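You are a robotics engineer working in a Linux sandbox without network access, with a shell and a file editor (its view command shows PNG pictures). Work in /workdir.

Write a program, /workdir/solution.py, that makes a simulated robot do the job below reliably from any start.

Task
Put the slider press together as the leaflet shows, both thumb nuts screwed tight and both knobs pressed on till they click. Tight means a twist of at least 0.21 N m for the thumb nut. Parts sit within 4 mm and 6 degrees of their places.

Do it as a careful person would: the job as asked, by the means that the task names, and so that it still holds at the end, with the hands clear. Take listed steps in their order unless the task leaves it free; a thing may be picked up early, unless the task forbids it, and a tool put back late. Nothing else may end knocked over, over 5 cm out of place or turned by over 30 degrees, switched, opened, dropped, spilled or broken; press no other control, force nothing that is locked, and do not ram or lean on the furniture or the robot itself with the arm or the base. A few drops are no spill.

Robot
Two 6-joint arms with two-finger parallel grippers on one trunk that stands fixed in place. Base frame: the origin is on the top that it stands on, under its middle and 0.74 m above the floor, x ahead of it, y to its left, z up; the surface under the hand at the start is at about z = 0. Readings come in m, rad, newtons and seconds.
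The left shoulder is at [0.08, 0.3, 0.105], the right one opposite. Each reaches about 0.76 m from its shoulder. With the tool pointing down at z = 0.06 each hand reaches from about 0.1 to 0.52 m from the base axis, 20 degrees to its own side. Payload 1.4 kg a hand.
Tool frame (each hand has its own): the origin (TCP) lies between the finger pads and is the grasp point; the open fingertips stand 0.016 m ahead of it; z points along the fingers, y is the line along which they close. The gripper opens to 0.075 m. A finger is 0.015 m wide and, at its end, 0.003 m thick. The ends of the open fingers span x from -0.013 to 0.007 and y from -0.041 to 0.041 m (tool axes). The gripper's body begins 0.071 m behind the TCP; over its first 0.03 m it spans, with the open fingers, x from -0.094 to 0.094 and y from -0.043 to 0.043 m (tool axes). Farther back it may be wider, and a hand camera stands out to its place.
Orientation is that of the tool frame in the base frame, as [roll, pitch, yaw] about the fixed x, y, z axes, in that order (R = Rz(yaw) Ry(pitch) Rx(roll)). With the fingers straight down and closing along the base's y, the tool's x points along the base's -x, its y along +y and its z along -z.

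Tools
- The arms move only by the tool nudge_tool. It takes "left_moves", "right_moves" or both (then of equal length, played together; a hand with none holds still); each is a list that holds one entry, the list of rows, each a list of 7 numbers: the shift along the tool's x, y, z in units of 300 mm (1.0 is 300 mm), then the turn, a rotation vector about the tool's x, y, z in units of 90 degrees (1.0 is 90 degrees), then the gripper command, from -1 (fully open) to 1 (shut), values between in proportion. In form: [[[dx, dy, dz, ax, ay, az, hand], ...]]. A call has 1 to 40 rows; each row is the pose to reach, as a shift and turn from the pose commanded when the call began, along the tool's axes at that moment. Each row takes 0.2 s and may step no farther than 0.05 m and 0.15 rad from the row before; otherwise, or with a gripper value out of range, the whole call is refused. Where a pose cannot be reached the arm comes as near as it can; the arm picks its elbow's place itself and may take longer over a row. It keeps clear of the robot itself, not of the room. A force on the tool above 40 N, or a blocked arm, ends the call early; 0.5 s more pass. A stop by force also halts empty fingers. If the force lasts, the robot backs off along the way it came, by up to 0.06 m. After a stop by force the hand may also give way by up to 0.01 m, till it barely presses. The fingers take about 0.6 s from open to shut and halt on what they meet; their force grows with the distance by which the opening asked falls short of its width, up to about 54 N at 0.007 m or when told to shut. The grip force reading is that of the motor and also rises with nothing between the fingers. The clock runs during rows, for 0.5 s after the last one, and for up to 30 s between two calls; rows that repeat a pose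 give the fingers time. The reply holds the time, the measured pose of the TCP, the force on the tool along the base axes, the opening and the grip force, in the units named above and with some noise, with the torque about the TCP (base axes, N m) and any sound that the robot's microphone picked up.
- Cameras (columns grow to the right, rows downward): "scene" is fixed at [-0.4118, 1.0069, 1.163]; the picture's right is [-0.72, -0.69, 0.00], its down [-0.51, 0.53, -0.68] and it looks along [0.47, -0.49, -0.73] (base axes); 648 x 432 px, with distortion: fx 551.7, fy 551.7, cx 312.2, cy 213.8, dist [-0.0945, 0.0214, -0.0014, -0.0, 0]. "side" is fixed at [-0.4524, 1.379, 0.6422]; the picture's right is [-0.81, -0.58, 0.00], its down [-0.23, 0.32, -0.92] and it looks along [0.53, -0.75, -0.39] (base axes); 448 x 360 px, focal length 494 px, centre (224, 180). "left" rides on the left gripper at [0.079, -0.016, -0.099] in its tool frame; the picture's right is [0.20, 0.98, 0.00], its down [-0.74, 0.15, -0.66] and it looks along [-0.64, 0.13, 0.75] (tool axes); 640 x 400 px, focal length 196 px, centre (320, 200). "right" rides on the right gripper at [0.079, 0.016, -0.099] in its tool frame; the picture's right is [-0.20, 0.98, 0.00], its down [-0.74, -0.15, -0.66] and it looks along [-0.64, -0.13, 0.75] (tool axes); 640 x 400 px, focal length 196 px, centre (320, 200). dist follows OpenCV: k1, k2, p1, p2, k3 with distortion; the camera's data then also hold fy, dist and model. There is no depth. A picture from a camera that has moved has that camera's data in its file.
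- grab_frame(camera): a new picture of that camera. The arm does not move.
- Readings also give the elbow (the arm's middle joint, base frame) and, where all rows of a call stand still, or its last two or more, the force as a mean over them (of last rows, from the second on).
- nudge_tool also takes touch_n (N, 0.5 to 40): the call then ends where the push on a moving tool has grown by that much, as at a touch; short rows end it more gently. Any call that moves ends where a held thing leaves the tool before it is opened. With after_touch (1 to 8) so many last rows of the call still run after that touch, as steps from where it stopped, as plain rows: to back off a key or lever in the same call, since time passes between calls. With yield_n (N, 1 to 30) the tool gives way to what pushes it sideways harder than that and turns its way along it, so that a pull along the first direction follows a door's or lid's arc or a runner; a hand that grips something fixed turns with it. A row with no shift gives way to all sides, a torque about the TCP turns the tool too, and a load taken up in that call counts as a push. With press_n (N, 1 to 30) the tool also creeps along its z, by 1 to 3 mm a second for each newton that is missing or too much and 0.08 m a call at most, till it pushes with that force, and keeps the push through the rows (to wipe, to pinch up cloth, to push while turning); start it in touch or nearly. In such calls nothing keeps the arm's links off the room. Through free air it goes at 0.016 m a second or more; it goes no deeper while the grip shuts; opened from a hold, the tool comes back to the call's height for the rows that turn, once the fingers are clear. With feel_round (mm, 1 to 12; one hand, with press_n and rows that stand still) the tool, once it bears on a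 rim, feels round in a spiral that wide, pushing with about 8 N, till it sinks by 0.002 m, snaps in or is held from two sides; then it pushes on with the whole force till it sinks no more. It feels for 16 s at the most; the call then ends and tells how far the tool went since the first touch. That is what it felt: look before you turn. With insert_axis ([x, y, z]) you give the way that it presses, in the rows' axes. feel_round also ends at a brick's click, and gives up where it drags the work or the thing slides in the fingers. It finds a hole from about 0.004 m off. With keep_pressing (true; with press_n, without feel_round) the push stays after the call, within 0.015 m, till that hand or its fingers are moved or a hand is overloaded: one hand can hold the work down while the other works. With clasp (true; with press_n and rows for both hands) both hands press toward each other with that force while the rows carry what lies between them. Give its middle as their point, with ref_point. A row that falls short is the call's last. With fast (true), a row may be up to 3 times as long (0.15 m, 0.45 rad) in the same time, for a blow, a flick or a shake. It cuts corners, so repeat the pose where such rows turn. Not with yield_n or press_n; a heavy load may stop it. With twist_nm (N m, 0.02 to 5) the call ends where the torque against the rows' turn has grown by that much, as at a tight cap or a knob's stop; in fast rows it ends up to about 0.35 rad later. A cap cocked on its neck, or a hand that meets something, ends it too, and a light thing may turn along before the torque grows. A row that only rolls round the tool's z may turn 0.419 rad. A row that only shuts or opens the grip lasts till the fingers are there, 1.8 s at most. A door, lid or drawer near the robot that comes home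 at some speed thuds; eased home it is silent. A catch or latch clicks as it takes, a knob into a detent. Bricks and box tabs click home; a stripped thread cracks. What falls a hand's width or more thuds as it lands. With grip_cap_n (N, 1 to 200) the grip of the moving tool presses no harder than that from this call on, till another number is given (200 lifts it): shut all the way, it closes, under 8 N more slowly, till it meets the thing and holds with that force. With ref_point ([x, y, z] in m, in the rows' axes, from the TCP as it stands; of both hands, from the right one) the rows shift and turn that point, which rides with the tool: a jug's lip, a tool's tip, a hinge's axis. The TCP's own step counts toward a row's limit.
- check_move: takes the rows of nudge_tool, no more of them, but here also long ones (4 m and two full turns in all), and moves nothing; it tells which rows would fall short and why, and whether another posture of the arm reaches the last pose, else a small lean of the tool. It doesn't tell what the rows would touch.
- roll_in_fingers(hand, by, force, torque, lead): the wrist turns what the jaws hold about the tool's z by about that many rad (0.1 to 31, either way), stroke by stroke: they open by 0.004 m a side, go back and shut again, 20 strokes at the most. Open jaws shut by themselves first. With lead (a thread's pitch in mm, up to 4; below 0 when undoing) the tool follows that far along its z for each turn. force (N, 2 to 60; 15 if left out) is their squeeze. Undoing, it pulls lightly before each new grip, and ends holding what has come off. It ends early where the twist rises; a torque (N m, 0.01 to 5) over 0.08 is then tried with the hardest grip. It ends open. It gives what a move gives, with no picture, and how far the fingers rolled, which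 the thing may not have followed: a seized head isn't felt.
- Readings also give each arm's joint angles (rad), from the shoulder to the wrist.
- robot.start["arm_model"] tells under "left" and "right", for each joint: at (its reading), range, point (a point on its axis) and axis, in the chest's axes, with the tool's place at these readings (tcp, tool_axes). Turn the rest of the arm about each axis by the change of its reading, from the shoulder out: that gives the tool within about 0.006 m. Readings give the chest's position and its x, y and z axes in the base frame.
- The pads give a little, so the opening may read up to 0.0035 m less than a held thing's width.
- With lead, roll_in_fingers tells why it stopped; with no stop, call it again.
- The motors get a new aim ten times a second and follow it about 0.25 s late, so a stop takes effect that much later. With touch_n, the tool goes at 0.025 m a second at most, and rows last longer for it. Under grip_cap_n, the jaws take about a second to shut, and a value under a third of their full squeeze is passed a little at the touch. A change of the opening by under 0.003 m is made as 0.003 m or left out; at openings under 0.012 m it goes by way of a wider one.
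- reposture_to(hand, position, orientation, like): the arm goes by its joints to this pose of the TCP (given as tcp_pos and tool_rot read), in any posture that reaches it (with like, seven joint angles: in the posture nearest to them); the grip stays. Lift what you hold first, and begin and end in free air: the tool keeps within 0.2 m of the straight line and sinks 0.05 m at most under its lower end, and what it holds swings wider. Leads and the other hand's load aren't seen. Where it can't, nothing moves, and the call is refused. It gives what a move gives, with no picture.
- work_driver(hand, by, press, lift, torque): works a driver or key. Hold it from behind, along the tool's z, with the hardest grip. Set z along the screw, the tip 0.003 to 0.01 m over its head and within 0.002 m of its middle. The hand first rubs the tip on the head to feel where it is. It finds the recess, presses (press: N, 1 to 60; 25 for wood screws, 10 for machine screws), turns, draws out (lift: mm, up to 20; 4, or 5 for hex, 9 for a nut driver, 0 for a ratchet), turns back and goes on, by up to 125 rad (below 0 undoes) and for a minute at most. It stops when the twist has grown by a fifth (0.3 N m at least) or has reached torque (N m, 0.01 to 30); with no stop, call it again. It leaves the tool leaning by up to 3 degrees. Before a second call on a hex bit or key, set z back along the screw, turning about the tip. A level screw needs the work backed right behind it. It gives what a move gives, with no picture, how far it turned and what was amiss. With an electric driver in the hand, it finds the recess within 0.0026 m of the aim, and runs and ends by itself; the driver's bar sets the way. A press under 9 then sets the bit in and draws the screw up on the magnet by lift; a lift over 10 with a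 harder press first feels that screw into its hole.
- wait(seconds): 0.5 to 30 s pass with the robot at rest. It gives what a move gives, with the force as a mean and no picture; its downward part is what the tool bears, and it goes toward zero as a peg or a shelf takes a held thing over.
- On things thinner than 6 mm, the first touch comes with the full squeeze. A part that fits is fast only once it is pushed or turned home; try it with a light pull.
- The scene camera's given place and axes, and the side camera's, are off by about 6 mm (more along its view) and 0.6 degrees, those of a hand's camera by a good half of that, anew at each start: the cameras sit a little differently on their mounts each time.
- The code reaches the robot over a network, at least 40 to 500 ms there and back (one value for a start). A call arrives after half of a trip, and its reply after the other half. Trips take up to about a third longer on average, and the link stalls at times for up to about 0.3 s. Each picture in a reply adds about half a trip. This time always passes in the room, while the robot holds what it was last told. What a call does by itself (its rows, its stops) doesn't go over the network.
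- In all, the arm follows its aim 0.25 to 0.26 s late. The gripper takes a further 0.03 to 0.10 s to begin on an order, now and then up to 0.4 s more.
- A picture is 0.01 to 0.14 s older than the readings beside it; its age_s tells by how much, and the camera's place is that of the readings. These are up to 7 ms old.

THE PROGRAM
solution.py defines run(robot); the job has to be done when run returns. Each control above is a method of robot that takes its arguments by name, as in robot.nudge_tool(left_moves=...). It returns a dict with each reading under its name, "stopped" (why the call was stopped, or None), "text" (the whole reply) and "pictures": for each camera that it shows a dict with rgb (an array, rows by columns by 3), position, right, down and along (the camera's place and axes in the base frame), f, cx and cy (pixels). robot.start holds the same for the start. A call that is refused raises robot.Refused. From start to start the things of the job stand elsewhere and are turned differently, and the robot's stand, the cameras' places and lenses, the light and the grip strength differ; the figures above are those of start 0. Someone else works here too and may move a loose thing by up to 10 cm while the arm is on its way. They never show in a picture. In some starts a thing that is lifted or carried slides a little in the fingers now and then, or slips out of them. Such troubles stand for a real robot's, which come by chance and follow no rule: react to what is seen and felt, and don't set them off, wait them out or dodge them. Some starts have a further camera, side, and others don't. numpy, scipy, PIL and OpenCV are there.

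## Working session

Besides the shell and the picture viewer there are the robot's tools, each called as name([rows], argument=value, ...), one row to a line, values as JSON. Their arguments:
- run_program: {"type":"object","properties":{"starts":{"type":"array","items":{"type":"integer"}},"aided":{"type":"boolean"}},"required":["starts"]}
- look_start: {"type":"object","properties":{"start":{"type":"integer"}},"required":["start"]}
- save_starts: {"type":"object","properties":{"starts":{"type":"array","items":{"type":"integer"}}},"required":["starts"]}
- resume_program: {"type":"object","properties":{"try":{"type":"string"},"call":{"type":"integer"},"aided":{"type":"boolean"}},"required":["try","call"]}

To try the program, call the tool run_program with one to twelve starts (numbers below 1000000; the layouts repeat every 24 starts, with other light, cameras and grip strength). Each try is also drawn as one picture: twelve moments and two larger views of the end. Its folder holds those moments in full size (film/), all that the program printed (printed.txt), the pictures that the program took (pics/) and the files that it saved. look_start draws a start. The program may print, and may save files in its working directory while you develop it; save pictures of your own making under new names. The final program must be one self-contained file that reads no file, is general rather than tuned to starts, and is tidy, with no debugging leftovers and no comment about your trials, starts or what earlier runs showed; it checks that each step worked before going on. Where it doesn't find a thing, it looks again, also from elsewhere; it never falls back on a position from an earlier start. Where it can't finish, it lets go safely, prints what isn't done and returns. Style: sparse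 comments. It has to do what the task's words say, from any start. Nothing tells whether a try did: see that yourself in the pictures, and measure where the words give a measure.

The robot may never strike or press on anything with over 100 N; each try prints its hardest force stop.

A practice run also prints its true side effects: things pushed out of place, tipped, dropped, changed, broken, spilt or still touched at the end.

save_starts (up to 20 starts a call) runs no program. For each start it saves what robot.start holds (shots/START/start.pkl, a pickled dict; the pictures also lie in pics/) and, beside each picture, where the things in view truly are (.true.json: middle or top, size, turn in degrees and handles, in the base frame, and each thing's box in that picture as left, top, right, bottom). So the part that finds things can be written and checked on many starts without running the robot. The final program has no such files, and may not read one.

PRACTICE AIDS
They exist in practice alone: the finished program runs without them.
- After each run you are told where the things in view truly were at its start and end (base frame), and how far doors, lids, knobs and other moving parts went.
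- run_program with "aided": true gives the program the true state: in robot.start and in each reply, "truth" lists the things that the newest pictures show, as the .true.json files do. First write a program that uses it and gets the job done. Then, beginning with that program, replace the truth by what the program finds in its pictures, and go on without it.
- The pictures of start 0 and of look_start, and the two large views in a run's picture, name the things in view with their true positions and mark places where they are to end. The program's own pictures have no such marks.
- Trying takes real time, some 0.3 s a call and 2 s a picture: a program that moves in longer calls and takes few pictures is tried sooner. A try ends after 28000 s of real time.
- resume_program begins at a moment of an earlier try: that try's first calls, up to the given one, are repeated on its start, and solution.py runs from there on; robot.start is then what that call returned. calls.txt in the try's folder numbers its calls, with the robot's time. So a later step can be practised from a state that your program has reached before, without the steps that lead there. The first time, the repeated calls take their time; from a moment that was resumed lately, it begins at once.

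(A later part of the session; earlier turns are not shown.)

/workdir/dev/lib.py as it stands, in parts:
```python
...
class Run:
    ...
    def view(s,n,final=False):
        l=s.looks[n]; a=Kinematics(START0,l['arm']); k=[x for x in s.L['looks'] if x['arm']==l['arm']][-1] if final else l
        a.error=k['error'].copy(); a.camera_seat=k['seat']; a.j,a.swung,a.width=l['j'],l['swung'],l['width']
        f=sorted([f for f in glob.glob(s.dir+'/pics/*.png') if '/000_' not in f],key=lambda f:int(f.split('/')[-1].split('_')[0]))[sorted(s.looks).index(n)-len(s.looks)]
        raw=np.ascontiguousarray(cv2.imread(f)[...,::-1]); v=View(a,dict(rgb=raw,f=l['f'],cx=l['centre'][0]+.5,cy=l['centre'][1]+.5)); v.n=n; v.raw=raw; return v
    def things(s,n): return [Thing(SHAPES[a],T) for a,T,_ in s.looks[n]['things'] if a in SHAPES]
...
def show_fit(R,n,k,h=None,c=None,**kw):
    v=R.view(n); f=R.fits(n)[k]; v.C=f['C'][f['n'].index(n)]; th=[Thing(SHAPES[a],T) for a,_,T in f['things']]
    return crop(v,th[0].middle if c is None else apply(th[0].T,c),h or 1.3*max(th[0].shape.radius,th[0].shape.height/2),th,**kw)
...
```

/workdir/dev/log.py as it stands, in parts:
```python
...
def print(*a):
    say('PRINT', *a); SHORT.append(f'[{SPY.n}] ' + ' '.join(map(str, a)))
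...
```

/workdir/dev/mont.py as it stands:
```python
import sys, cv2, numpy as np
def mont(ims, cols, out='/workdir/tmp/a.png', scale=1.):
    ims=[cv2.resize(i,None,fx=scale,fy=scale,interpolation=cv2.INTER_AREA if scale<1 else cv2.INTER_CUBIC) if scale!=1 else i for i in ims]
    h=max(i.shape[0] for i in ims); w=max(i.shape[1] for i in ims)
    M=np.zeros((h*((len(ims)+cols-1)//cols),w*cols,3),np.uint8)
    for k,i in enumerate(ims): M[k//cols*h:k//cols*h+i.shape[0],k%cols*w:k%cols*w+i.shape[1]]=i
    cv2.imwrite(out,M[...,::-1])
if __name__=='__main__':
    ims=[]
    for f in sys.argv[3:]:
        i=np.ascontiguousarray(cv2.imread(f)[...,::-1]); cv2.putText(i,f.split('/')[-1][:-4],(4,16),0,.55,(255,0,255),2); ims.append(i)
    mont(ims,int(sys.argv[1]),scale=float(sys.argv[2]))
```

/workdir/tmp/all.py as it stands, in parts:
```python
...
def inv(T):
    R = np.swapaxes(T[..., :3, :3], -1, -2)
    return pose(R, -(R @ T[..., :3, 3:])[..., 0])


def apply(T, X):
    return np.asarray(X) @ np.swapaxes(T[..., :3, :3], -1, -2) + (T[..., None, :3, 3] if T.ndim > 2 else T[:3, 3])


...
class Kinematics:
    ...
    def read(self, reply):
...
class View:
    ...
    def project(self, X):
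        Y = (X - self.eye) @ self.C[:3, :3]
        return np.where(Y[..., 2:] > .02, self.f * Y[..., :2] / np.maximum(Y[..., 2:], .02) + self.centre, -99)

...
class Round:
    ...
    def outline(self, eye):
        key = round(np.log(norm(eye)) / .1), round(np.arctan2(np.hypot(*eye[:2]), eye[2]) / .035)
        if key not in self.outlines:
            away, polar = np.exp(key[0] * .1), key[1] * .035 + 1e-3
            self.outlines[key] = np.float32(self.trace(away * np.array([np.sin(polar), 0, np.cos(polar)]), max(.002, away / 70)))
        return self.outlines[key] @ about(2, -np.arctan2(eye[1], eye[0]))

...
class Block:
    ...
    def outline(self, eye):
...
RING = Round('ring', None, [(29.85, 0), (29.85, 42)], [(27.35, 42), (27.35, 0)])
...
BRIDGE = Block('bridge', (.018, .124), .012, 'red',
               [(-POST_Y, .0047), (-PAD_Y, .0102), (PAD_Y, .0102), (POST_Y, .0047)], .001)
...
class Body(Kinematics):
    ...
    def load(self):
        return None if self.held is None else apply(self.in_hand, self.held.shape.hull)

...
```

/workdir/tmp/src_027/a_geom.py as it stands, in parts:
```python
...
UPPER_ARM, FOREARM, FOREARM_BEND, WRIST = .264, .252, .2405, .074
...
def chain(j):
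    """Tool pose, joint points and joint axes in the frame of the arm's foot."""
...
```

```bash
cd /workdir/runs; grep -n -B62 -A22 'disc hangs up' 027_start147/log.txt | head -110 | grep -v 'press \[' | cut -d' ' -f2- | cut -c1-170
```

```text
154   301   430  settle [-0.5  0.3 -0.3  0.1  0.1  0. ]
155   301   431  held [0.77] 0.77 1 [-0.  -0.   0.1  0.1  0.1  0. ] w 49.9
155   301   431  SIGHT [ -0.5 -40.3  32. ] tilt [ 0.1 -0.5] true-est [ 1.5 -1.6 -1. ] t1 F [-0.9, 0.4, -0.4]
157   305   436  held [0.66] 0.66 1 [-0.3  0.1  1.1 -0.1 -1.4 -0. ] w 49.9
157   305   436  SIGHT [  0.3 -42.5  28.9] tilt [-1.7  1.6] true-est [ 0.9 -0.7  0.1] t2 F [0.9, -1.2, 3.1]
160   314   444  settle [-0.1  0.1 -0.2  0.2  0.1 -0. ]
161   314   444  held [0.73] 0.73 1 [ 0.3 -0.  -1.1 -0.   1.3 -0. ] w 49.9
161   314   444  SIGHT [  0.1 -42.2  33.7] tilt [ 1.3 -1.2] true-est [ 0.8 -1.7 -0.7] t1 F [0.0, 0.1, -1.6]
165   326   455  settle [-0.6 -0.2  0.9 -0.  -0.  -0.1]
166   326   456  held [0.75] 0.75 1 [-0.  -0.   0.1  0.1  0.1  0. ] w 49.9
166   326   456  SIGHT [ -0.2 -43.   33.9] tilt [-0.1  0.1] true-est [ 1.2 -2.  -0.9] t1 F [0.2, 1.2, -0.3]
170   337   466  settle [-0.4 -0.8 -0.2  0.1 -0.  -0. ]
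171   337   467  held [0.79] 0.79 1 [ 0.  -0.  -0.1  0.   0.2  0. ] w 49.9
171   337   467  SIGHT [  1.7 -42.9  33.1] tilt [ 0.1 -0.1] true-est [ 1.3 -2.1 -1.1] t1 F [-0.3, -0.3, 0.1]
173   341   472  held [0.73] 0.73 1 [-0.2  0.1  0.4 -0.2 -0.3 -0. ] w 49.9
173   341   472  SIGHT [  3.6 -47.6  30.9] tilt [-1.1  1.1] true-est [ 1.5 -1.5 -0.9] t2 F [0.6, 1.6, 1.6]
177   353   485  settle [-0.2 -0.8  0.6 -0.2 -0.   0.1]
178   353   485  held [0.84] 0.84 1 [ 0.2 -0.  -0.5 -0.   0.6 -0. ] w 49.9
178   353   485  SIGHT [  1.3 -40.9  34. ] tilt [ 0.8 -0.3] true-est [ 1.6 -2.1 -1. ] t0 F [-0.3, 1.1, -0.2]
180   356   492  held [0.67] 0.67 1 [-0.3  0.   1.3 -0.  -1.8 -0. ] w 49.9
180   356   492  SIGHT [  0.2 -42.3  28.7] tilt [-1.5  1.6] true-est [ 0.9 -0.8  0.3] t1 F [0.6, -1.0, 1.2]
184   369   504  settle [-0.8  0.1 -1.   0.3  0.   0.1]
185   369   504  held [0.79] 0.79 1 [ 0.3 -0.  -1.1  0.1  1.7  0. ] w 49.9
185   369   504  SIGHT [ -2.  -41.9  33. ] tilt [ 1.6 -1.5] true-est [ 0.9 -2.  -1. ] t1 F [-0.3, 1.3, -0.9]
189   381   517  settle [ 0.1  1.5 -1.4 -0.   0.1  0.1]
190   381   518  held [0.77] 0.77 1 [-0.1 -0.   0.2  0.1 -0.2  0. ] w 49.9
190   381   518  SIGHT [ -1.1 -41.9  31.1] tilt [-0.2  0. ] true-est [ 1.1 -1.1 -1.1] t1 F [-0.4, -0.7, -0.6]
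194   392   529  settle [ 0.9  0.4  0.9 -0.1 -0.1  0.1]
195   392   530  held [0.84] 0.84 1 [ 0.2 -0.  -0.4 -0.   0.4 -0. ] w 49.9
195   392   530  SIGHT [ -0.  -42.1  34.6] tilt [ 0.3 -0.1] true-est [ 1.  -1.8 -1.6] t1 F [1.4, -2.6, 1.1]
197   396   536  held [0.63] 0.63 1 [-0.5  0.1  0.9 -0.2 -1.3 -0. ] w 49.9
197   396   536  SIGHT [  2.1 -46.9  30.9] tilt [-1.9  2. ] true-est [ 1.1 -1.3 -0.9] t2 F [3.5, -4.9, 1.4]
199   401   542  settle [ 0.1  0.6 -0.2  0.   0.1  0.1]
200   401   543  held [0.83] 0.83 1 [ 0.5 -0.1 -0.9  0.1  1.3  0. ] w 49.9
200   401   543  SIGHT [ -3.3 -39.   33.9] tilt [ 1.  -0.8] true-est [ 1.2 -1.9 -0.9] t1 F [-3.4, 5.5, -2.2]
204   413   556  settle [-0.  -0.3  0.2 -0.1  0.1 -0.1]
205   413   557  held [0.84] 0.84 1 [-0.   0.   0.1  0.  -0.1  0. ] w 49.9
205   413   557  SIGHT [ -1.9 -40.6  32.5] tilt [ 0.4 -0.2] true-est [ 0.8 -1.4 -0.5] t1 F [-1.3, 0.9, -0.9]
207   417   562  held [0.63] 0.63 1 [ 0.6 -0.   0.4  0.  -2.  -0. ] w 49.9
207   417   562  SIGHT [ -1.1 -40.6  28.2] tilt [-1.9  2.2] true-est [ 2.3 -2.6 -0.2] t2 F [-4.9, 6.7, 1.6]
211   429   576  settle [-0.4 -0.5 -1.1 -0.1  0.1 -0.2]
212   429   577  held [0.81] 0.81 1 [-0.6  0.1 -0.4 -0.1  2.  -0. ] w 49.9
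212   429   577  SIGHT [  1.9 -44.7  32.3] tilt [ 1.5 -1.4] true-est [ 1.  -2.1 -1.3] t1 F [0.0, 0.4, 0.1]
214   433   583  held [0.79] 0.79 1 [-0.2 -0.   0.1  0.1 -0.   0. ] w 49.9
214   433   583  SIGHT [  5.5 -49.3  31.2] tilt [-1.   1.4] true-est [ 1.6 -1.8 -0.2] t2 F [2.1, -1.7, 3.1]
214   433   583 PRINT right disc: the disc hangs up
214   433   583 recover Trouble('the disc hangs up') right disc
215   435   585  put_down left 
217   439   590   held [0.6] 0.6 1 [-0.  -0.1  0.3  0.3  0.6  0. ] w 49.9
220   445   598   grip 66 -> 65.8 0.1
221   446   598 === advance right disc
221   446   599 move right disc@[100. 120.   6.]t0 cost 0.2 steep 0 at [0.  0.  8.5] open 0.067 cpu 0
221   446   599 close_on right disc@[100. 120.   6.]t0 cost 0.2 steep 0 at [0.  0.  8.5] open 0.067
225   462   609  still disc False [0.24] [ 1.2  1.2 -0.   0.  -0.  -0. ] true-est [ 1.2 -8.6  0. ] t0
225   462   609 PRINT right disc: a disc is not where it was
225   462   609 recover Lost('a disc is not where it was') right disc
226   464   610  inspect disc@[101.2 121.2   6. ]t0
234   487   626   still thumb nut True [0.65] [ 0.5  0.5 -0.2  0.  -0.  -0. ] true-est [ 0.2 -0.2  0.7] t0
234   487   626   still ring True [0.67] [ 1.5 -0.3  0.   0.1  0.  -0. ] true-est [-1.8  0.   0.6] t0
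234   487   626   now disc@[102.8 113.6   5.2]t0 0.98 true-est [-0.2 -0.9  0.8] t0
234   487   626   missing []
234   487   626 === advance right disc
234   487   627 move right disc@[102.8 113.6   5.2]t0 cost 0.4 steep 0 at [0.  0.  8.5] open 0.067 cpu 0
234   487   627 close_on right disc@[102.8 113.6   5.2]t0 cost 0.4 steep 0 at [0.  0.  8.5] open 0.067
237   500   634  still disc True [0.72] [ 0.1 -1.6  0.3  0.  -0.1  0. ] true-est [-0.3  0.7  0.5] t0
238   504   636  settle [ 0.7 -0.7  0.6  0.   0.  -0.1]
242   515   643  settle [-0.3  0.   0.3 -0.2 -0.1 -0.1]
243   517   645  grip 0 -> 49.9 57.3
245   519   647 held [0.91] 0.91 1 [-0.3  0.1  0.1  0.  -0.8  0. ] w 49.9
```

```bash
cd /workdir/runs; for s in 165 144 146 153 159; do echo "## $s"; grep -B3 'PRINT.*not where' 027_start$s/log.txt | grep -v 'press \[' | cut -c1-150 | grep -v '^--' | grep -v 'move\|advance'; done; echo; grep -B14 -A24 'PRINT.*made out' 027_start144/log.txt | grep -v 'press \[' | cut -c1-170
```

```text
## 165
 116   197   433 close_on left disc@[317.4 658.3   6.8]t11 cost 0.6 steep 4 at [0.  0.  8.5] open 0.067
 118   201   436  still disc True [0.89] [-0.3  0.7 -0.1  0.9  1.8 -0.3] true-est [-0.5 -0.6  4.2] t11
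 120   203   438  still disc False [0.06] [ 0.1 -0.2 -0.2  1.   0.1 -0. ] true-est [34.4 48.8 -0.6] t0
 120   203   438 PRINT left disc: a disc is not where it was
 923  1780  2593 close_on left knob@[470.2  82.   19.8]t0 cost 0.4 steep 15 at [ 0.  0. 24.] open 0.050
 925  1782  2596  still knob False [0.0] [ 0.4 -0.5  0.   0.  -0.   0. ] true-est [53.  -1.9  1.2] t0
 925  1782  2596 PRINT left knob: a knob is not where it was
## 144
 102   184   391 close_on left disc@[209.3 152.1   5.5]t0 cost 0.3 steep 0 at [0.  0.  8.5] open 0.067
 104   189   395  still disc True [0.77] [-1.1 -0.2  0.   0.  -0.  -0. ] true-est [1.8 0.  0.5] t0
 106   190   396  still disc False [0.0] [0. 0. 0. 0. 0. 0.] true-est [-58.2 -50.    0.5] t0
 106   190   396 PRINT left disc: a disc is not where it was
 818  1573  2357 close_on right knob@[ 113.1 -202.3   14.4]t180 cost 8.4 steep 30 at [ 0.  0. 24.] open 0.050 -> [189.5 -78.   28.3] tilt [28.6 49.1]
 821  1589  2367  still knob False [0.22] [-0.1 -0.3 -0.  -0.   0.  -0. ] true-est [ 0.2  0.3 -1.4] t180
 821  1589  2367 PRINT left knob: a knob is not where it was
## 146
 173   353   575 close_on left ring@[593.1 599.   20.7]t0 cost 2.5 steep 37 at [ 0.  0. 26.] open 0.075
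 175   357   578  still ring True [0.57] [ 1.4  0.3 -0.3 -0.   0.  -0. ] true-est [-1.2 -0.1  0.6] t0
 177   359   579  still ring False [0.07] [ 0.  -0.3  0.2  0.   0.   0. ] true-est [-1.2  0.2  0.4] t0
 177   359   579 PRINT left ring: a ring is not where it was
 184   368   588 close_on left ring@[591.8 600.2  20.8]t0 cost 2.6 steep 37 at [ 0.  0. 26.] open 0.075
 186   370   590  still ring True [0.61] [ 2.1 -0.1 -0.3 -0.  -0.  -0. ] true-est [-0.5 -0.9  0.5] t0
 188   371   592  still ring False [0.13] [-0.2  0.3  0.3  0.   0.   0. ] true-est [-0.3 -1.2  0.2] t0
 188   371   592 PRINT left ring: a ring is not where it was
## 153
 255   476   713 close_on left ring@[280. -80.  29.]t0 cost 0.2 steep 0 at [ 0.  0. 26.] open 0.075
 257   480   717  still ring False [0.33] [-1.7  1.8 -0.1  0.   0.  -0. ] true-est [-2.9  1.7  0.1] t0
 257   480   717 PRINT left ring: a ring is not where it was
 532  1062  1469 close_on left thumb nut@[243.7 246.4   8.9]t0 cost 0.4 steep 7 at [ 0.   0.  10.5] open 0.045
 534  1066  1472  still thumb nut True [0.78] [-0.5 -0.2  0.  -0.   0.  -0. ] true-est [0.6 0.9 0.9] t0
 536  1067  1474  still thumb nut False [0.01] [-0.1  0.  -0.1  0.   0.   0. ] true-est [19.7 67.8  1. ] t0
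 536  1067  1474 PRINT left thumb nut: a thumb nut is not where it was
## 159
 691  1440  2136 close_on left knob@[219.8  51.8  19.7]t0 cost 0.7 steep 15 at [ 0.  0. 24.] open 0.050
 693  1444  2138  still knob True [0.68] [ 0.1  0.6 -0.  -0.  -0.  -0. ] true-est [-0.2 -0.3  1.3] t0
 695  1445  2139  still knob False [0.0] [ 0.1  0.   0.  -0.   0.  -0. ] true-est [-69.2 -51.4   1.3] t0
 695  1445  2139 PRINT right knob: a knob is not where it was

 822  1591  2368  inspect knob@[ 112.9 -202.7   14.4]t180
 834  1622  2390   now knob@[ 112.8 -204.1   12.3]t180 0.81 true-est [0.3 1.8 0.7] t180
 834  1622  2390   missing []
 834  1622  2390 === advance left knob
 834  1622  2397 move right knob@[ 112.8 -204.1   12.3]t180 cost 8.7 steep 30 at [ 0.  0. 24.] open 0.050 -> [189.5 -78.   28.3] tilt [28.6 49.1] cpu 7
 834  1622  2397 close_on right knob@[ 112.8 -204.1   12.3]t180 cost 8.7 steep 30 at [ 0.  0. 24.] open 0.050 -> [189.5 -78.   28.3] tilt [28.6 49.1]
 836  1634  2403  still knob True [0.43] [-1.1 -1.3  0.1 -0.1  0.1 -0. ] true-est [1.4 3.2 0.6] t180
 838  1640  2407  settle [ 1.2  0.2  0.5 -0.   0.1  0.1]
 840  1645  2410  settle [-0.5 -0.2  0.8  0.   0.1 -0. ]
 841  1646  2411  grip 0 -> 32.8 54.5
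 843  1648  2414 held [0.42] 0.49 148 [ 0.7  0.2 -0.6  0.3  1.5  0.2] w 32.8
 843  1648  2414 put_down right 
 846  1655  2422  grip 0 -> 32.8 54.2
 846  1655  2422  held [] 0 0 [0. 0. 0. 0. 0. 0.] w 32.8
 846  1655  2422 PRINT left knob: the knob cannot be made out in the fingers
 846  1655  2422 recover Trouble('the knob cannot be made out in the fingers') left knob
 847  1657  2423  put_down right 
 849  1658  2426   held [0.35] 0.4 148 [-0.5  0.5 -0.4  0.6  0.1  0.4] w 32.8
 852  1664  2431   grip 49 -> 48.7 0.0
 853  1666  2432   inspect knob@[200.  -60.   25.6]t98
 861  1683  2448    now knob@[194.4 -70.5  23.9]t75 0.68 true-est [1.7 2.9 1.1] t74
 861  1683  2448    missing []
 861  1683  2448 === advance left knob
 861  1683  2448 move left knob@[194.4 -70.5  23.9]t75 cost 2.3 steep 45 at [ 0.  0. 24.] open 0.050 cpu 0
 861  1683  2448 close_on left knob@[194.4 -70.5  23.9]t75 cost 2.3 steep 45 at [ 0.  0. 24.] open 0.050
 865  1701  2458  still knob True [0.58] [-0.2  0.8  0.1  1.1 -0.8  0.3] true-est [2.  2.1 0.7] t74
 867  1702  2460  still knob True [0.51] [-0.5  1.   0.3 -0.3 -0.3  1.3] true-est [2.9 0.8 0.5] t74
 868  1706  2462  settle [ 0.1 -0.  -0.7  0.1  0.1  0.2]
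 872  1717  2469  settle [-0.9  0.  -1.7 -0.   0.3 -0.1]
 873  1719  2471  grip 0 -> 33.1 53.8
 875  1720  2473 held [0.59] 0.59 1 [-0.   0.  -1.1 -0.3 -0.5 -0.2] w 33.1
 875  1720  2473 insert left left knob
 878  1732  2484  held [0.55] 0.55 1 [-0.5  0.   0.6  0.3 -0.6  0.2] w 33.1
 878  1732  2485  SIGHT [  1.5  42.2 174.5] tilt [ 0.  -1.3] true-est [-0.5  0.2  1.6] t1 F [6.0, 5.0, 4.2]
 881  1741  2493  settle [ 0.1 -0.  -0.9  0.   0.  -0.2]
 882  1741  2494  held [0.52] 0.56 13 [ 0.1 -0.   0.1 -0.1  0.3 -0.1] w 33.1
 882  1741  2494  SIGHT [  0.5  42.  146. ] tilt [-0.1  0.3] true-est [-0.5 -0.1  2. ] t0 F [-3.7, -1.9, -3.0]
```

```bash
cd /workdir/dev; cat t_v.py; cat ../src/h_fit.py; sed -n '/^class View/,$p' ../src/c_vision.py; grep -A14 ' 188 .*PRINT' ../runs/027_start146/log.txt | cut -c1-160
```

```text
from lib import *
# usage: t_v.py run half n[:k] ...   crop about the k-th fit of look n
R=Run(sys.argv[1]); h=float(sys.argv[2]); ims=[]
for a in sys.argv[3:]:
    n,k=(a.split(':')+['0'])[:2]; n,k=int(n),int(k)
    v=R.view(n); f=R.fits(n)[k]; th=[Thing(SHAPES[a],T) for a,_,T in f['things']]
    ims+= [crop(v,th[0].middle,h,[],size=400),crop(v,th[0].middle,h,th,size=400)]
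while len(ims)%4: ims.append(ims[0]*0)
cv2.imwrite('../tmp/a.png',np.vstack([np.hstack(ims[i:i+4]) for i in range(0,len(ims),4)])[...,::-1])


# ---------------------------------------------------------------- measuring parts

def find_outline(thing, view, reach, others=()):
    """The thing's outline points (own frame) with their edges in the picture, and how many could be seen."""
    X, m = thing.shape.outline(apply(inv(thing.T), view.eye))
    W = apply(thing.T, X)
    uv, n, strength, seen = view.find_edges(W, m @ thing.T[:3, :3].T, reach)
    for other in others:
        if other is not thing and other.may_hide(thing, view.eye):
            seen &= ~other.hides(W, view.eye)
    good = seen & (strength > 5)
    return X[good], uv[good], n[good], strength[good], seen.sum()


def fit(things, views, expected, spread, reaches, others=()):
    """Moves things as one body until their outlines lie on the edges in the views.

    expected is a frame on that body, whose place is known to spread along and about its own axes.
    Gives the frame's new pose.
    """
    frame = expected
    prior = np.kron(np.eye(2), expected[:3, :3].T) / np.array(spread)[:, None]
    for reach in reaches:
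        found = [(thing, view, find_outline(thing, view, reach, others)) for thing in things for view in views]
        for _ in range(3):
            rows = [np.c_[prior, prior @ motion(expected, frame)]]
            for thing, view, (X, uv, n, strength, _) in found:
                W = apply(thing.T, X)
                r, g = view.misfit(W, uv, n)
                noise = max(.4, reach / 4)
                weight = np.sqrt(np.minimum(strength / 20, 1)) / (2 * noise * (1 + (r / noise / 2) ** 2))
                rows.append(np.c_[by_motion(g, W, frame[:3, 3]), r] * weight[:, None])
            J = np.vstack(rows)
            step = moved(frame, -np.linalg.lstsq(J[:, :6], J[:, 6], rcond=None)[0]) @ inv(frame)
            frame = step @ frame
            for thing in things:
                thing.T = step @ thing.T
    return frame


def agreement(thing, views, others=()):
    """The share of the thing's visible outline that lies on edges."""
    hits, total = 0, 0
    for view in views:
        X, uv, n, strength, seen = find_outline(thing, view, 2, others)
        r = view.misfit(apply(thing.T, X), uv, n)[0]
        hits, total = hits + np.sum(np.exp(-(r / .9) ** 2) * ramp(strength, 3, 12)), total + seen
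    return hits / max(total, 20)
class View:
    """A picture from a hand camera, with the camera's pose in the base frame."""

    def __init__(self, arm, picture):
        self.arm, self.j, self.swung, self.width = arm, arm.j.copy(), arm.swung, arm.width
        self.f, self.centre = picture['f'], np.array([picture['cx'], picture['cy']]) - .5
        self.rgb = store(cv2.GaussianBlur(np.float32(picture['rgb']), (0, 0), .7))
        self.maps = {}
        self.deviation = np.zeros(6)
        self.update()
        self.mask_hand()

    def mask_hand(self):
        own, hand = self.from_tool(), np.zeros(self.rgb.shape[:2], np.uint8)
        slices = [[(x, y, z) for x in (max(back, -.065), FINGER_FRONT) for y in (0, thick)] for z, back, thick in FINGER]
        solids = [on_finger(np.vstack(pair), side, self.width) for pair in zip(slices, slices[1:]) for side in (-1, 1)]
        solids.append(np.array([(x, y, z) for x, z in ((-.094, -.076), (.01, -.058), (.01, -.11)) for y in (-.043, .043)]))
        for X in solids:
            cv2.fillConvexPoly(hand, cv2.convexHull(np.round(own.project(X) * 8).astype(np.int32)), 1, shift=3)
        hand[[0, -1]] = hand[:, [0, -1]] = 1
        self.free = store(1. - cv2.dilate(hand, np.ones((3, 3))))

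    def from_tool(self):
        """The same picture with the camera's pose in the tool frame."""
        own = copy.copy(self)
        own.C = self.arm.camera_in_tool()
        return own

    @property
    def eye(self):
        return self.C[:3, 3]

    def update(self):
        C, self.by_error = self.arm.camera_pose(self.j, self.swung)
        self.C = moved(C, self.deviation)

    def map(self, colour):
        if colour not in self.maps:
            self.maps[colour] = store(colour_map(self.rgb / np.float32(255), colour))
        return self.maps[colour]

    def project(self, X):
        Y = (X - self.eye) @ self.C[:3, :3]
        return np.where(Y[..., 2:] > .02, self.f * Y[..., :2] / np.maximum(Y[..., 2:], .02) + self.centre, -99)

    def sees(self, X):
        return sample(self.free, self.project(X).reshape(1, -1, 2)).reshape(X.shape[:-1]) > .99

    def rays(self, uv):
        return np.concatenate([(uv - self.centre) / self.f, np.ones(uv.shape[:-1] + (1,))], -1) @ self.C[:3, :3].T

    def find_edges(self, X, outward, reach, colour=None, inside=True):
        """Looks across a predicted outline for its edge; gives offsets, strengths and picture normals."""
        uv, n = self.project(X), unit((outward @ self.C[:3, :3])[:, :2])
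        s = np.arange(-reach - 3, reach + 3.01, .5)
        grid = uv[:, None] + n[:, None] * s[:, None]
        rgb, free = sample(self.rgb, grid), sample(self.free, grid)
        slope = norm(rgb[:, 7:-5] - rgb[:, 5:-7], axis=2)
        valid = (free[:, :-12] > .99) & (free[:, 12:] > .99)
        seen = valid[:, valid.shape[1] // 2].copy()
        if colour:
            m = sample(self.map(colour), grid)
            m = m if inside else 1 - m
            valid &= np.minimum(m[:, :-12], m[:, 2:-10]) - np.maximum(m[:, 12:], m[:, 10:-2]) > .4
        valid[:, 1:-1] &= (slope[:, 1:-1] >= slope[:, :-2]) & (slope[:, 1:-1] >= slope[:, 2:])
        valid[:, [0, -1]] = False
        s = s[6:-6]
        best = np.argmax(valid * slope * np.exp(-.5 * (s / reach) ** 2), 1)
        i, k = np.arange(len(X)), np.clip(best, 1, len(s) - 2)
        a, b, c = slope[i, k - 1], slope[i, k], slope[i, k + 1]
        offset = s[k] + .25 * np.clip((a - c) / np.minimum(a - 2 * b + c, -1e-6), -1, 1)
        return uv + n * offset[:, None], n, b * valid[i, best], seen

    def misfit(self, X, uv, n):
        """Distances of projected points from their edges, and the derivative by each point."""
        Y = (X - self.eye) @ self.C[:3, :3]
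        z = np.maximum(Y[:, 2:], .02)
        r = np.sum((self.f * Y[:, :2] / z + self.centre - uv) * n, 1)
        return r, self.f / z * np.c_[n, -np.sum(n * Y[:, :2] / z, 1)] @ self.C[:3, :3].T


def by_motion(gradient, X, origin):
    return np.c_[gradient, np.cross(X - origin, gradient)]


# ---------------------------------------------------------------- outlines
# An outline is a set of points on a thing's visible edges, with the direction across each edge.

def across(X, tangent, outward, eye):
    m = unit(np.cross(X - eye, tangent))
    return m * np.sign(np.sum(m * outward, -1, keepdims=True))


def slab_outline(half, z0, z1, rounding, eye, step):
    corners = np.array([[1, -1], [1, 1], [-1, 1], [-1, -1]]) * (np.array(half) - rounding)
    points, normals = [], []
    for a, b in zip(corners, np.roll(corners, -1, 0)):
        t = np.r_[unit(b - a), 0]
        out = np.cross(t, UP)
        facing = (eye[:2] - a) @ out[:2] > 0
        s = np.linspace(.04, .96, max(2, round(norm(b - a) / step)))[:, None]
        X = np.c_[a + (b - a) * s, np.full(len(s), z0 + rounding if facing else z1 - rounding)]
        m = across(X, t, out + (-UP if facing else UP), eye)
        points.append(X + rounding * m)
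        normals.append(m)
    return np.vstack(points), np.vstack(normals)


def circle_outline(centre, radius, eye, n=24):
    a = (np.arange(n) + .5) * 2 * np.pi / n
    out = np.c_[np.cos(a), np.sin(a), 0 * a]
    X = centre + radius * out
    return X, across(X, np.cross(UP, out), out, eye)
 188   371   592 PRINT left ring: a ring is not where it was
 188   371   592 recover Lost('a ring is not where it was') left ring
 189   375   594  inspect ring@[593.7 600.4  20.8]t0
 195   384   604   still bridge True [0.71] [ 1.4  2.1 -0.1  0.1 -0.3 -0.1] true-est [-1.3 -2.5  0.4] t0
 195   384   604   still bush True [0.65] [0.2 1.8 0.3 0.  0.  0.1] true-est [ 0.2 -1.8  0. ] t0
 195   384   604   now ring@[595.  600.6  21.1]t0 1.00 true-est [-1.6 -1.5 -0.1] t0
 195   384   604   missing []
 195   384   604 === advance left ring
 195   384   604 move left ring@[595.  600.6  21.1]t0 cost 2.7 steep 45 at [ 0.  0. 26.] open 0.075 cpu 0
 195   384   604 close_on left ring@[595.  600.6  21.1]t0 cost 2.7 steep 45 at [ 0.  0. 26.] open 0.075
 197   387   606  still ring True [0.58] [-2.3 -1.1 -0.4 -0.1 -0.1  0.1] true-est [ 0.6 -0.3  0.3] t0
 199   389   608  still ring True [0.51] [ 0.7  0.3  0.  -0.1  0.2 -0.1] true-est [-0.1 -0.7  0.3] t0
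 201   396   613  settle [-0.2 -0.2  0.9 -0.1  0.1  0. ]
 204   404   618  settle [-0.3  0.2  0.5 -0.   0.  -0.1]
 205   406   619  grip 0 -> 59.0 54.8
```

```bash
cd /workdir/dev; cat > t1.py <<'E'
from lib import *
ims=[]
for run,n in (('146',177),('146',188),('153',257),('144',821),('144',836),('144',846)):
    R=Run('027_start'+run); ims.append(show_fit(R,n,0,size=400,gamma=.7))
cv2.imwrite('../tmp/a.png',np.vstack([np.hstack(ims[:3]),np.hstack(ims[3:])])[...,::-1])
E
python3 t1.py
```

```text
Traceback (most recent call last):
  File "/workdir/dev/t1.py", line 4, in <module>
    R=Run('027_start'+run); ims.append(show_fit(R,n,0,size=400,gamma=.7))
                                       ~~~~~~~~^^^^^^^^^^^^^^^^^^^^^^^^^
  File "/workdir/dev/lib.py", line 57, in show_fit
    v=R.view(n); f=R.fits(n)[k]; v.C=f['C'][f['n'].index(n)]; th=[Thing(SHAPES[a],T) for a,_,T in f['things']]
  File "/workdir/dev/lib.py", line 27, in view
    l=s.looks[n]; a=Kinematics(START0,l['arm']); k=[x for x in s.L['looks'] if x['arm']==l['arm']][-1] if final else l
      ~~~~~~~^^^
KeyError: 846
```

View /workdir/tmp/a.png

```text
The path /workdir/tmp/a.png does not exist. Please provide a valid path.
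```

```bash
cd /workdir/dev; sed -i "s/('144',846)/('144',845)/" t1.py; python3 t1.py
```

```text
(no output)
```

View /workdir/tmp/a.png

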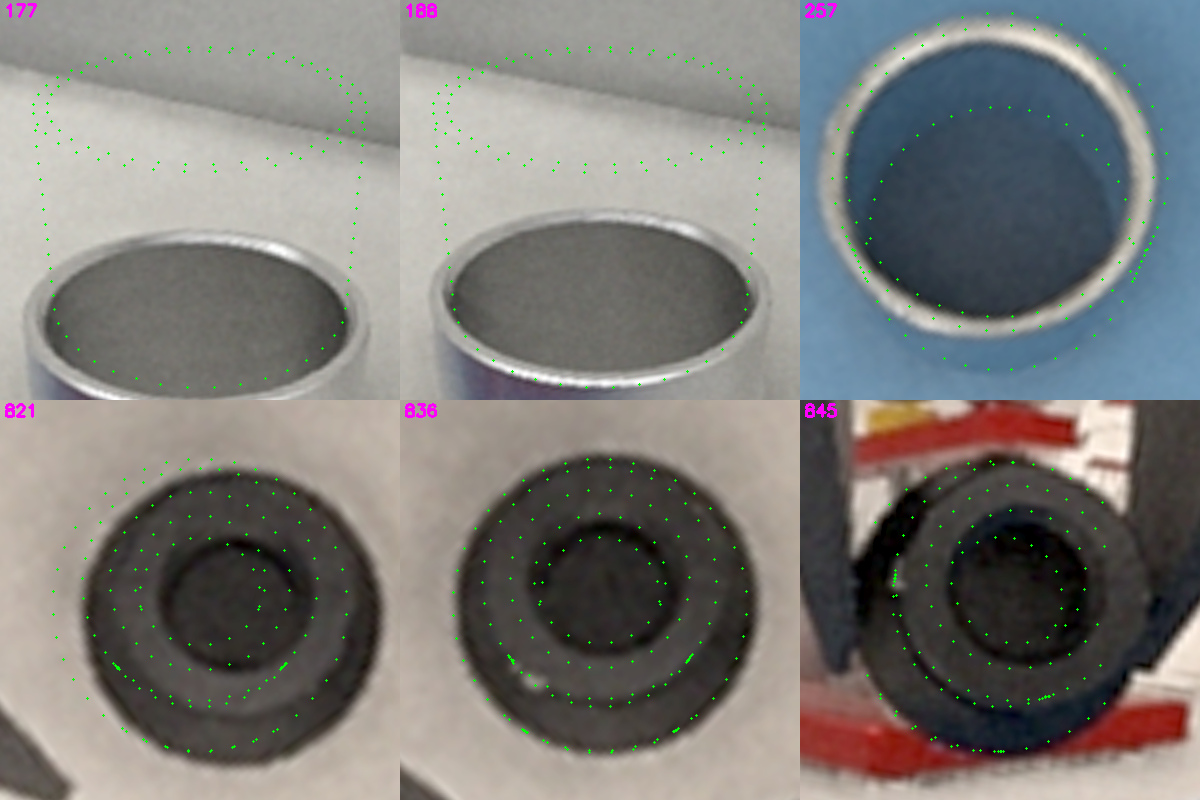

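```bash
cd /workdir/dev; cat > t1.py <<'E'
from lib import *
R=Run('027_start146'); C={c[0]:c for c in R.L['calls']}
for n in (174,175,176,177,178,185,186,187,188,189,198,199,200):
    c=C[n]; r=c[3]; print(n,c[1],round(r['time'],2),1e3*r['left_tcp_pos'],np.degrees(r['left_tool_rot']),r['left_joint angles'],len(c[2].get('left_moves',[[]])[0]),r['left_ft_force'])
import json
for f in sorted(glob.glob(R.dir+'/pics/*.json')):
    if f.split('/')[-1][:3] in ('050','051'): print(f,open(f).read()[:100])
ims=[R.view(n).raw for n in (175,177,188,199)]
cv2.imwrite('../tmp/a.png',np.vstack([np.hstack(ims[:2]),np.hstack(ims[2:])])[...,::-1])
print([k for k in C[177][3]])
E
python3 t1.py; ls ../runs/027_start146/pics | sed -n '100,104p'
```

```text
174 nudge_tool 356.9 [507.1 571.  139.3] [ 178.93   33.   -150.92] [-0.54  0.66  0.    0.95  0.96  1.57 -0.03] 11 [-12.1  -7.6  -6.7]
135_left.png
139_left.json
139_left.png
143_left.json
143_left.pngTraceback (most recent call last):
  File "/workdir/dev/t1.py", line 4, in <module>
    c=C[n]; r=c[3]; print(n,c[1],round(r['time'],2),1e3*r['left_tcp_pos'],np.degrees(r['left_tool_rot']),r['left_joint angles'],len(c[2].get('left_moves',[[]])[0]),r['left_ft_force'])
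                                       ~^^^^^^^^
KeyError: 'time'
```

View /workdir/tmp/a.png

```text
The path /workdir/tmp/a.png does not exist. Please provide a valid path.
```

```bash
cd /workdir/dev; cat > t1.py <<'E'
from lib import *
R=Run('027_start146'); C={c[0]:c for c in R.L['calls']}
for n in (174,175,176,177,178,185,186,187,188,189,198,199,200):
    c=C[n]; r=c[3]
    if 'time' not in r: print(n,c[1],r); continue
    print(n,c[1],round(r['time'],2),1e3*r['left_tcp_pos'],np.degrees(r['left_tool_rot']),r['left_joint angles'],len(c[2].get('left_moves',[[]])[0]),r['left_ft_force'])
    if n in(176,187,198): print(300*c[2]['left_moves'][0][:,:3].T)
ims=[R.view(n).raw for n in (175,177,188,199)]
cv2.imwrite('../tmp/a.png',np.vstack([np.hstack(ims[:2]),np.hstack(ims[2:])])[...,::-1])
import json
for n in (175,177,188,199):
    f=glob.glob(R.dir+f'/pics/{n}_left.json'); d=json.load(open(f[0])); print(n,d.get('position'),d.get('age_s'),1e3*R.view(n).eye)
E
python3 t1.py
```

```text
174 nudge_tool 356.9 [507.1 571.  139.3] [ 178.93   33.   -150.92] [-0.54  0.66  0.    0.95  0.96  1.57 -0.03] 11 [-12.1  -7.6  -6.7]
175 grab_frame {'stopped': None, 'taken': ''}
176 nudge_tool 358.7 [559.6 601.2  50.2] [ 178.88   30.31 -151.09] [-0.54  1.08  0.    0.53  1.    1.57 -0.03] 3 [-11.4  -6.7  -1.9]
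[[ -8.96 -13.24 -12.78]
 [ -0.63  -1.48  -2.52]
 [ 34.57  70.05 105.81]]
177 grab_frame {'stopped': None, 'taken': ''}
178 nudge_tool 361.9 [528.6 582.8 138.7] [ 178.88   32.72 -150.97] [-0.54  0.84  0.    0.64  1.09  1.57 -0.03] 10 [2.1 1.6 0. ]
185 nudge_tool 369.7 [505.8 575.2 141.6] [ 179.28   33.8  -153.61] [-0.56  0.65  0.    0.96  0.95  1.53 -0.08] 2 [-1.6 -0.8 -1. ]
186 grab_frame {'stopped': None, 'taken': ''}
187 nudge_tool 371.4 [563.3 601.9  51.1] [ 179.56   31.23 -153.21] [-0.55  1.08  0.    0.52  0.99  1.54 -0.07] 3 [7.6 4.9 2. ]
[[ -9.24 -13.74 -13.42]
 [ -0.33  -1.19  -2.56]
 [ 34.58  70.08 105.85]]
188 grab_frame {'stopped': None, 'taken': ''}
189 nudge_tool 374.6 [529.2 584.  137.7] [ 179.51   32.72 -153.09] [-0.55  0.85  0.    0.62  1.1   1.54 -0.07] 10 [13.4  8.   4.7]
198 nudge_tool 388.6 [564.6 601.5  54.2] [ 177.96   40.39 -145.42] [-0.52  0.83  0.    1.05  0.56  1.66  0.07] 3 [-11.7  -7.8  -2.1]
[[ -4.98  -6.04  -3.08]
 [ -1.54  -2.6   -3.17]
 [ 36.4   73.67 111.33]]
199 grab_frame {'stopped': None, 'taken': ''}
200 nudge_tool 392.4 [568.4 603.6  54.4] [ 178.59   40.79 -145.19] [-0.52  0.85  0.    1.03  0.56  1.65  0.06] 13 [3.3 2.7 0.4]Traceback (most recent call last):
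  File "/workdir/dev/t1.py", line 12, in <module>
    f=glob.glob(R.dir+f'/pics/{n}_left.json'); d=json.load(open(f[0])); print(n,d.get('position'),d.get('age_s'),1e3*R.view(n).eye)
                                                                ~^^^
IndexError: list index out of range
```

View /workdir/tmp/a.png

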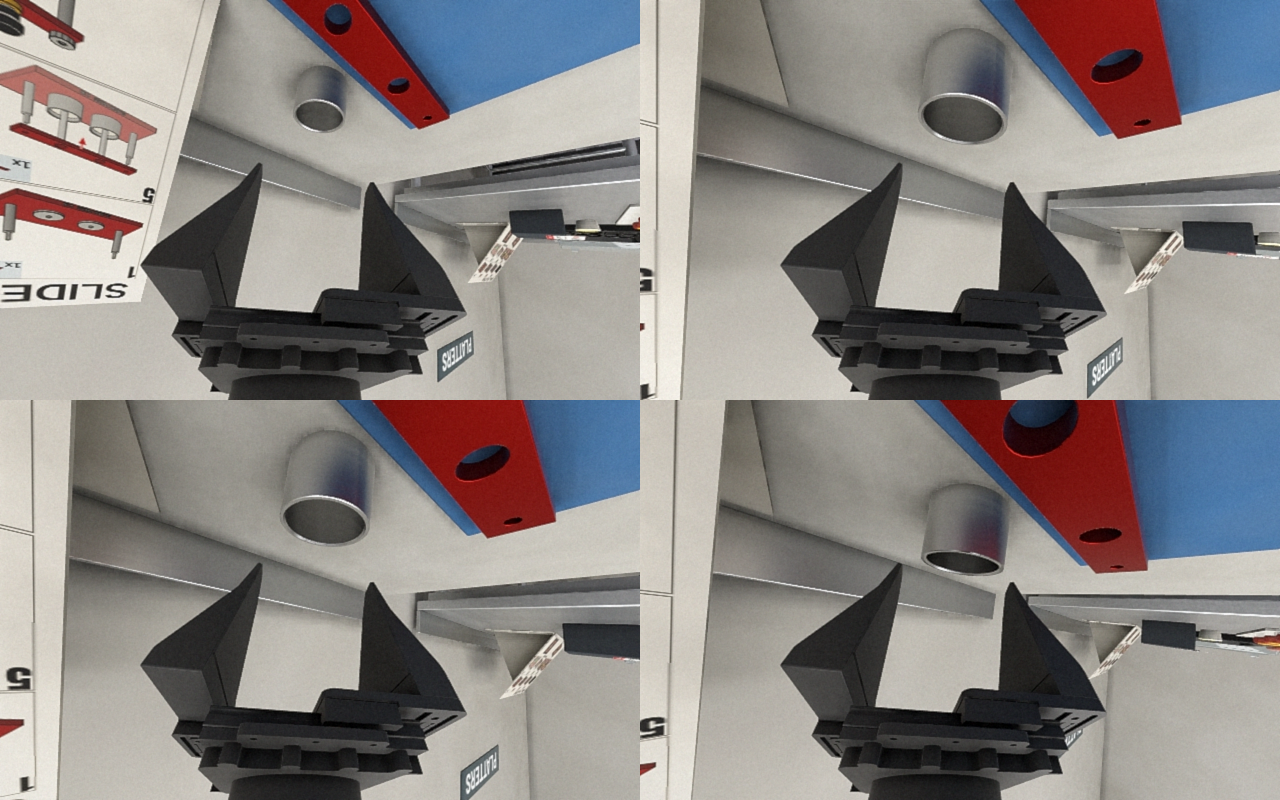

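```bash
cd /workdir/dev; cat > t1.py <<'E'
from lib import *
import json
R=Run('027_start146')
fs=sorted([f for f in glob.glob(R.dir+'/pics/*.json') if '/000_' not in f],key=lambda f:int(f.split('/')[-1].split('_')[0]))
for n in (175,177,186,188,197,199):
    f=fs[sorted(R.looks).index(n)-len(R.looks)]; d=json.load(open(f)); v=R.view(n); a=v.arm
    raw=a.foot@chain(v.j)[0]@a.camera_seat
    print(n,f.split('/')[-1],1e3*np.array(d['position']),d.get('age_s'),'mine raw',1e3*raw[:3,3],'true',1e3*v.eye,'along',np.array(d['along']),raw[:3,2],v.C[:3,2],v.j)
print(FOREARM_BEND,a.error[:19]*1e3)
E
python3 t1.py; sed -n '/^def chain/,$p' ../src/a_geom.py
```

```text
175 205_left.json [410.2 496.2 180.1] 0.045 mine raw [409.64 498.43 178.94] true [424.52 494.17 180.21] along [ 0.76  0.59 -0.28] [ 0.76  0.59 -0.28] [ 0.8   0.57 -0.22] [ 0.54  0.66  0.95  0.96 -0.   -0.03]
177 207_left.json [468.8 530.1  95.9] 0.037 mine raw [463.73 529.75  95.4 ] true [478.87 524.12  95.83] along [ 0.75  0.58 -0.3 ] [ 0.75  0.58 -0.32] [ 0.79  0.56 -0.26] [ 0.54  1.08  0.53  1.    0.   -0.03]
186 216_left.json [405.  505.2 180.6] 0.041 mine raw [404.24 507.46 179.78] true [418.54 504.95 181.1 ] along [ 0.79  0.55 -0.27] [ 0.79  0.55 -0.27] [ 0.82  0.53 -0.2 ] [ 0.56  0.65  0.96  0.95 -0.04 -0.08]
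188 219_left.json [466.2 533.4  94.6] 0.047 mine raw [463.7  534.83  94.73] true [478.39 530.24  95.28] along [ 0.78  0.55 -0.3 ] [ 0.78  0.55 -0.31] [ 0.81  0.53 -0.25] [ 0.54  1.08  0.52  0.99 -0.03 -0.07]
197 228_left.json [411.9 471.8 154.4] 0.039 mine raw [410.26 473.42 152.97] true [425.05 468.72 156.3 ] along [ 0.71  0.68 -0.16] [ 0.71  0.69 -0.17] [ 0.74  0.66 -0.1 ] [0.5  0.48 1.33 0.65 0.1  0.08]
199 230_left.json [473.3 513.8  78.2] 0.044 mine raw [472.17 516.21  77.78] true [487.95 509.72  81.02] along [ 0.71  0.69 -0.15] [ 0.71  0.69 -0.15] [ 0.75  0.66 -0.09] [0.52 0.83 1.05 0.56 0.09 0.07]
0.2405 [ -4.3    0.68   1.19  -0.51  -2.6   -8.22 -18.51   8.83 -12.28 -65.9  -23.22   5.37  -0.19   0.32   2.74   3.1   -1.84   0.8    0.39]
def chain(j):
    """Tool pose, joint points and joint axes in the frame of the arm's foot."""
    j = np.asarray(j)
    swing = about(2, j[..., 0])
    out, side = swing[..., 0], swing[..., 1]

    def link(length, angle):
        return length * (np.sin(angle)[..., None] * out + np.cos(angle)[..., None] * UP)

    pitch = j[..., 1] + j[..., 2] + j[..., 3]
    shoulder = swing @ SHOULDER
    elbow = shoulder + link(UPPER_ARM, j[..., 1])
    wrist = elbow + link(FOREARM, j[..., 1] + j[..., 2] - FOREARM_BEND)
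    hub = wrist + link(WRIST, pitch)
    pitched = swing @ about(1, pitch - np.pi)
    leaned = pitched @ about(0, j[..., 4])
    R = leaned @ about(2, j[..., 5]) @ DOWN
    points = np.stack([0 * out, shoulder, elbow, wrist, hub, hub], -2)
    axes = np.stack([swing[..., 2], side, side, side, pitched[..., 0], leaned[..., 2]], -2)
    return pose(R, hub + R @ HAND), points, axes


def joints_for(T):
    """Joint angles for tool poses in the frame of the arm's foot; nan where out of reach."""
    R = T[..., :3, :3]
    hub = T[..., :3, 3] - R @ HAND
    swing = np.arctan2(hub[..., 1], hub[..., 0])
    M = about(2, -swing) @ R @ DOWN
    tip = np.arctan2(M[..., 0, 2], M[..., 2, 2])
    lean = -np.arcsin(np.clip(M[..., 1, 2], -1, 1))
    roll = np.arctan2(M[..., 1, 0], M[..., 1, 1])
    pitch = tip + np.pi
    r = np.hypot(hub[..., 0], hub[..., 1]) - SHOULDER[0] - WRIST * np.sin(pitch)
    z = hub[..., 2] - SHOULDER[2] - WRIST * np.cos(pitch)
    c = (r * r + z * z - UPPER_ARM ** 2 - FOREARM ** 2) / (2 * UPPER_ARM * FOREARM)
    bend = np.where(np.abs(c) < 1, np.arccos(np.clip(c, -1, 1)), np.nan)
    shoulder = np.arctan2(r, z) - np.arctan2(FOREARM * np.sin(bend), UPPER_ARM + FOREARM * np.cos(bend))
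    elbow = bend + FOREARM_BEND
    return np.stack([swing, shoulder, elbow, pitch - shoulder - elbow, lean, roll], -1)


def jacobian(points, axes, p):
    return np.concatenate([np.cross(axes, p[..., None, :] - points), axes], -1).swapaxes(-1, -2)


def gravity_torque(j):
    T, P, A = chain(j)
    hand = T[..., :3, 3] + T[..., :3, :3] @ [-.035, 0, -.08]
    middles = [(P[..., k, :] + P[..., k + 1, :]) / 2 for k in (1, 2, 3, 4)] + [hand]
    torque = np.zeros(np.shape(j))
    for k, (mass, c) in enumerate(zip((1.4, 1., .45, .4, .8), middles), 2):
        torque[..., :k] += np.sum(A * np.cross(c[..., None, :] - P, -9.81 * mass * UP), -1)[..., :k]
    return torque
```

```bash
cd /workdir/dev; cat > t1.py <<'E'
from lib import *
R=Run('027_start146'); ims=[]
for n in (175,177,188,199):
    v=R.view(n); im=v.raw.copy()
    for t in R.things(n):
        if t.shape in (RING,BRIDGE):
            X,m=t.shape.outline(apply(inv(t.T),v.eye))
            for p in v.project(apply(t.T,X)): cv2.circle(im,tuple(int(x) for x in np.clip(p,-999,999)),1,(0,255,0),-1)
    ims.append(im[:260])
    print(n,[(t['name'],t['centre'],t.get('box')) for t in R.looks[n]['truth'] if 'ring' in t['name']],v.f,v.centre)
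cv2.imwrite('../tmp/a.png',np.vstack([np.hstack(ims[:2]),np.hstack(ims[2:])])[...,::-1])
E
python3 t1.py
```

```text
175 [('forming ring', [0.358, 0.258, 0.04], None), ('forming ring', [0.567, 0.619, 0.021], None)] 196.4 [319.5 199.5]
177 [('forming ring', [0.358, 0.258, 0.04], None), ('forming ring', [0.567, 0.619, 0.021], None)] 196.4 [319.5 199.5]
188 [('forming ring', [0.358, 0.258, 0.04], None), ('forming ring', [0.567, 0.619, 0.021], None)] 196.4 [319.5 199.5]
199 [('forming ring', [0.358, 0.258, 0.04], None), ('forming ring', [0.567, 0.619, 0.021], None)] 196.4 [319.5 199.5]
```

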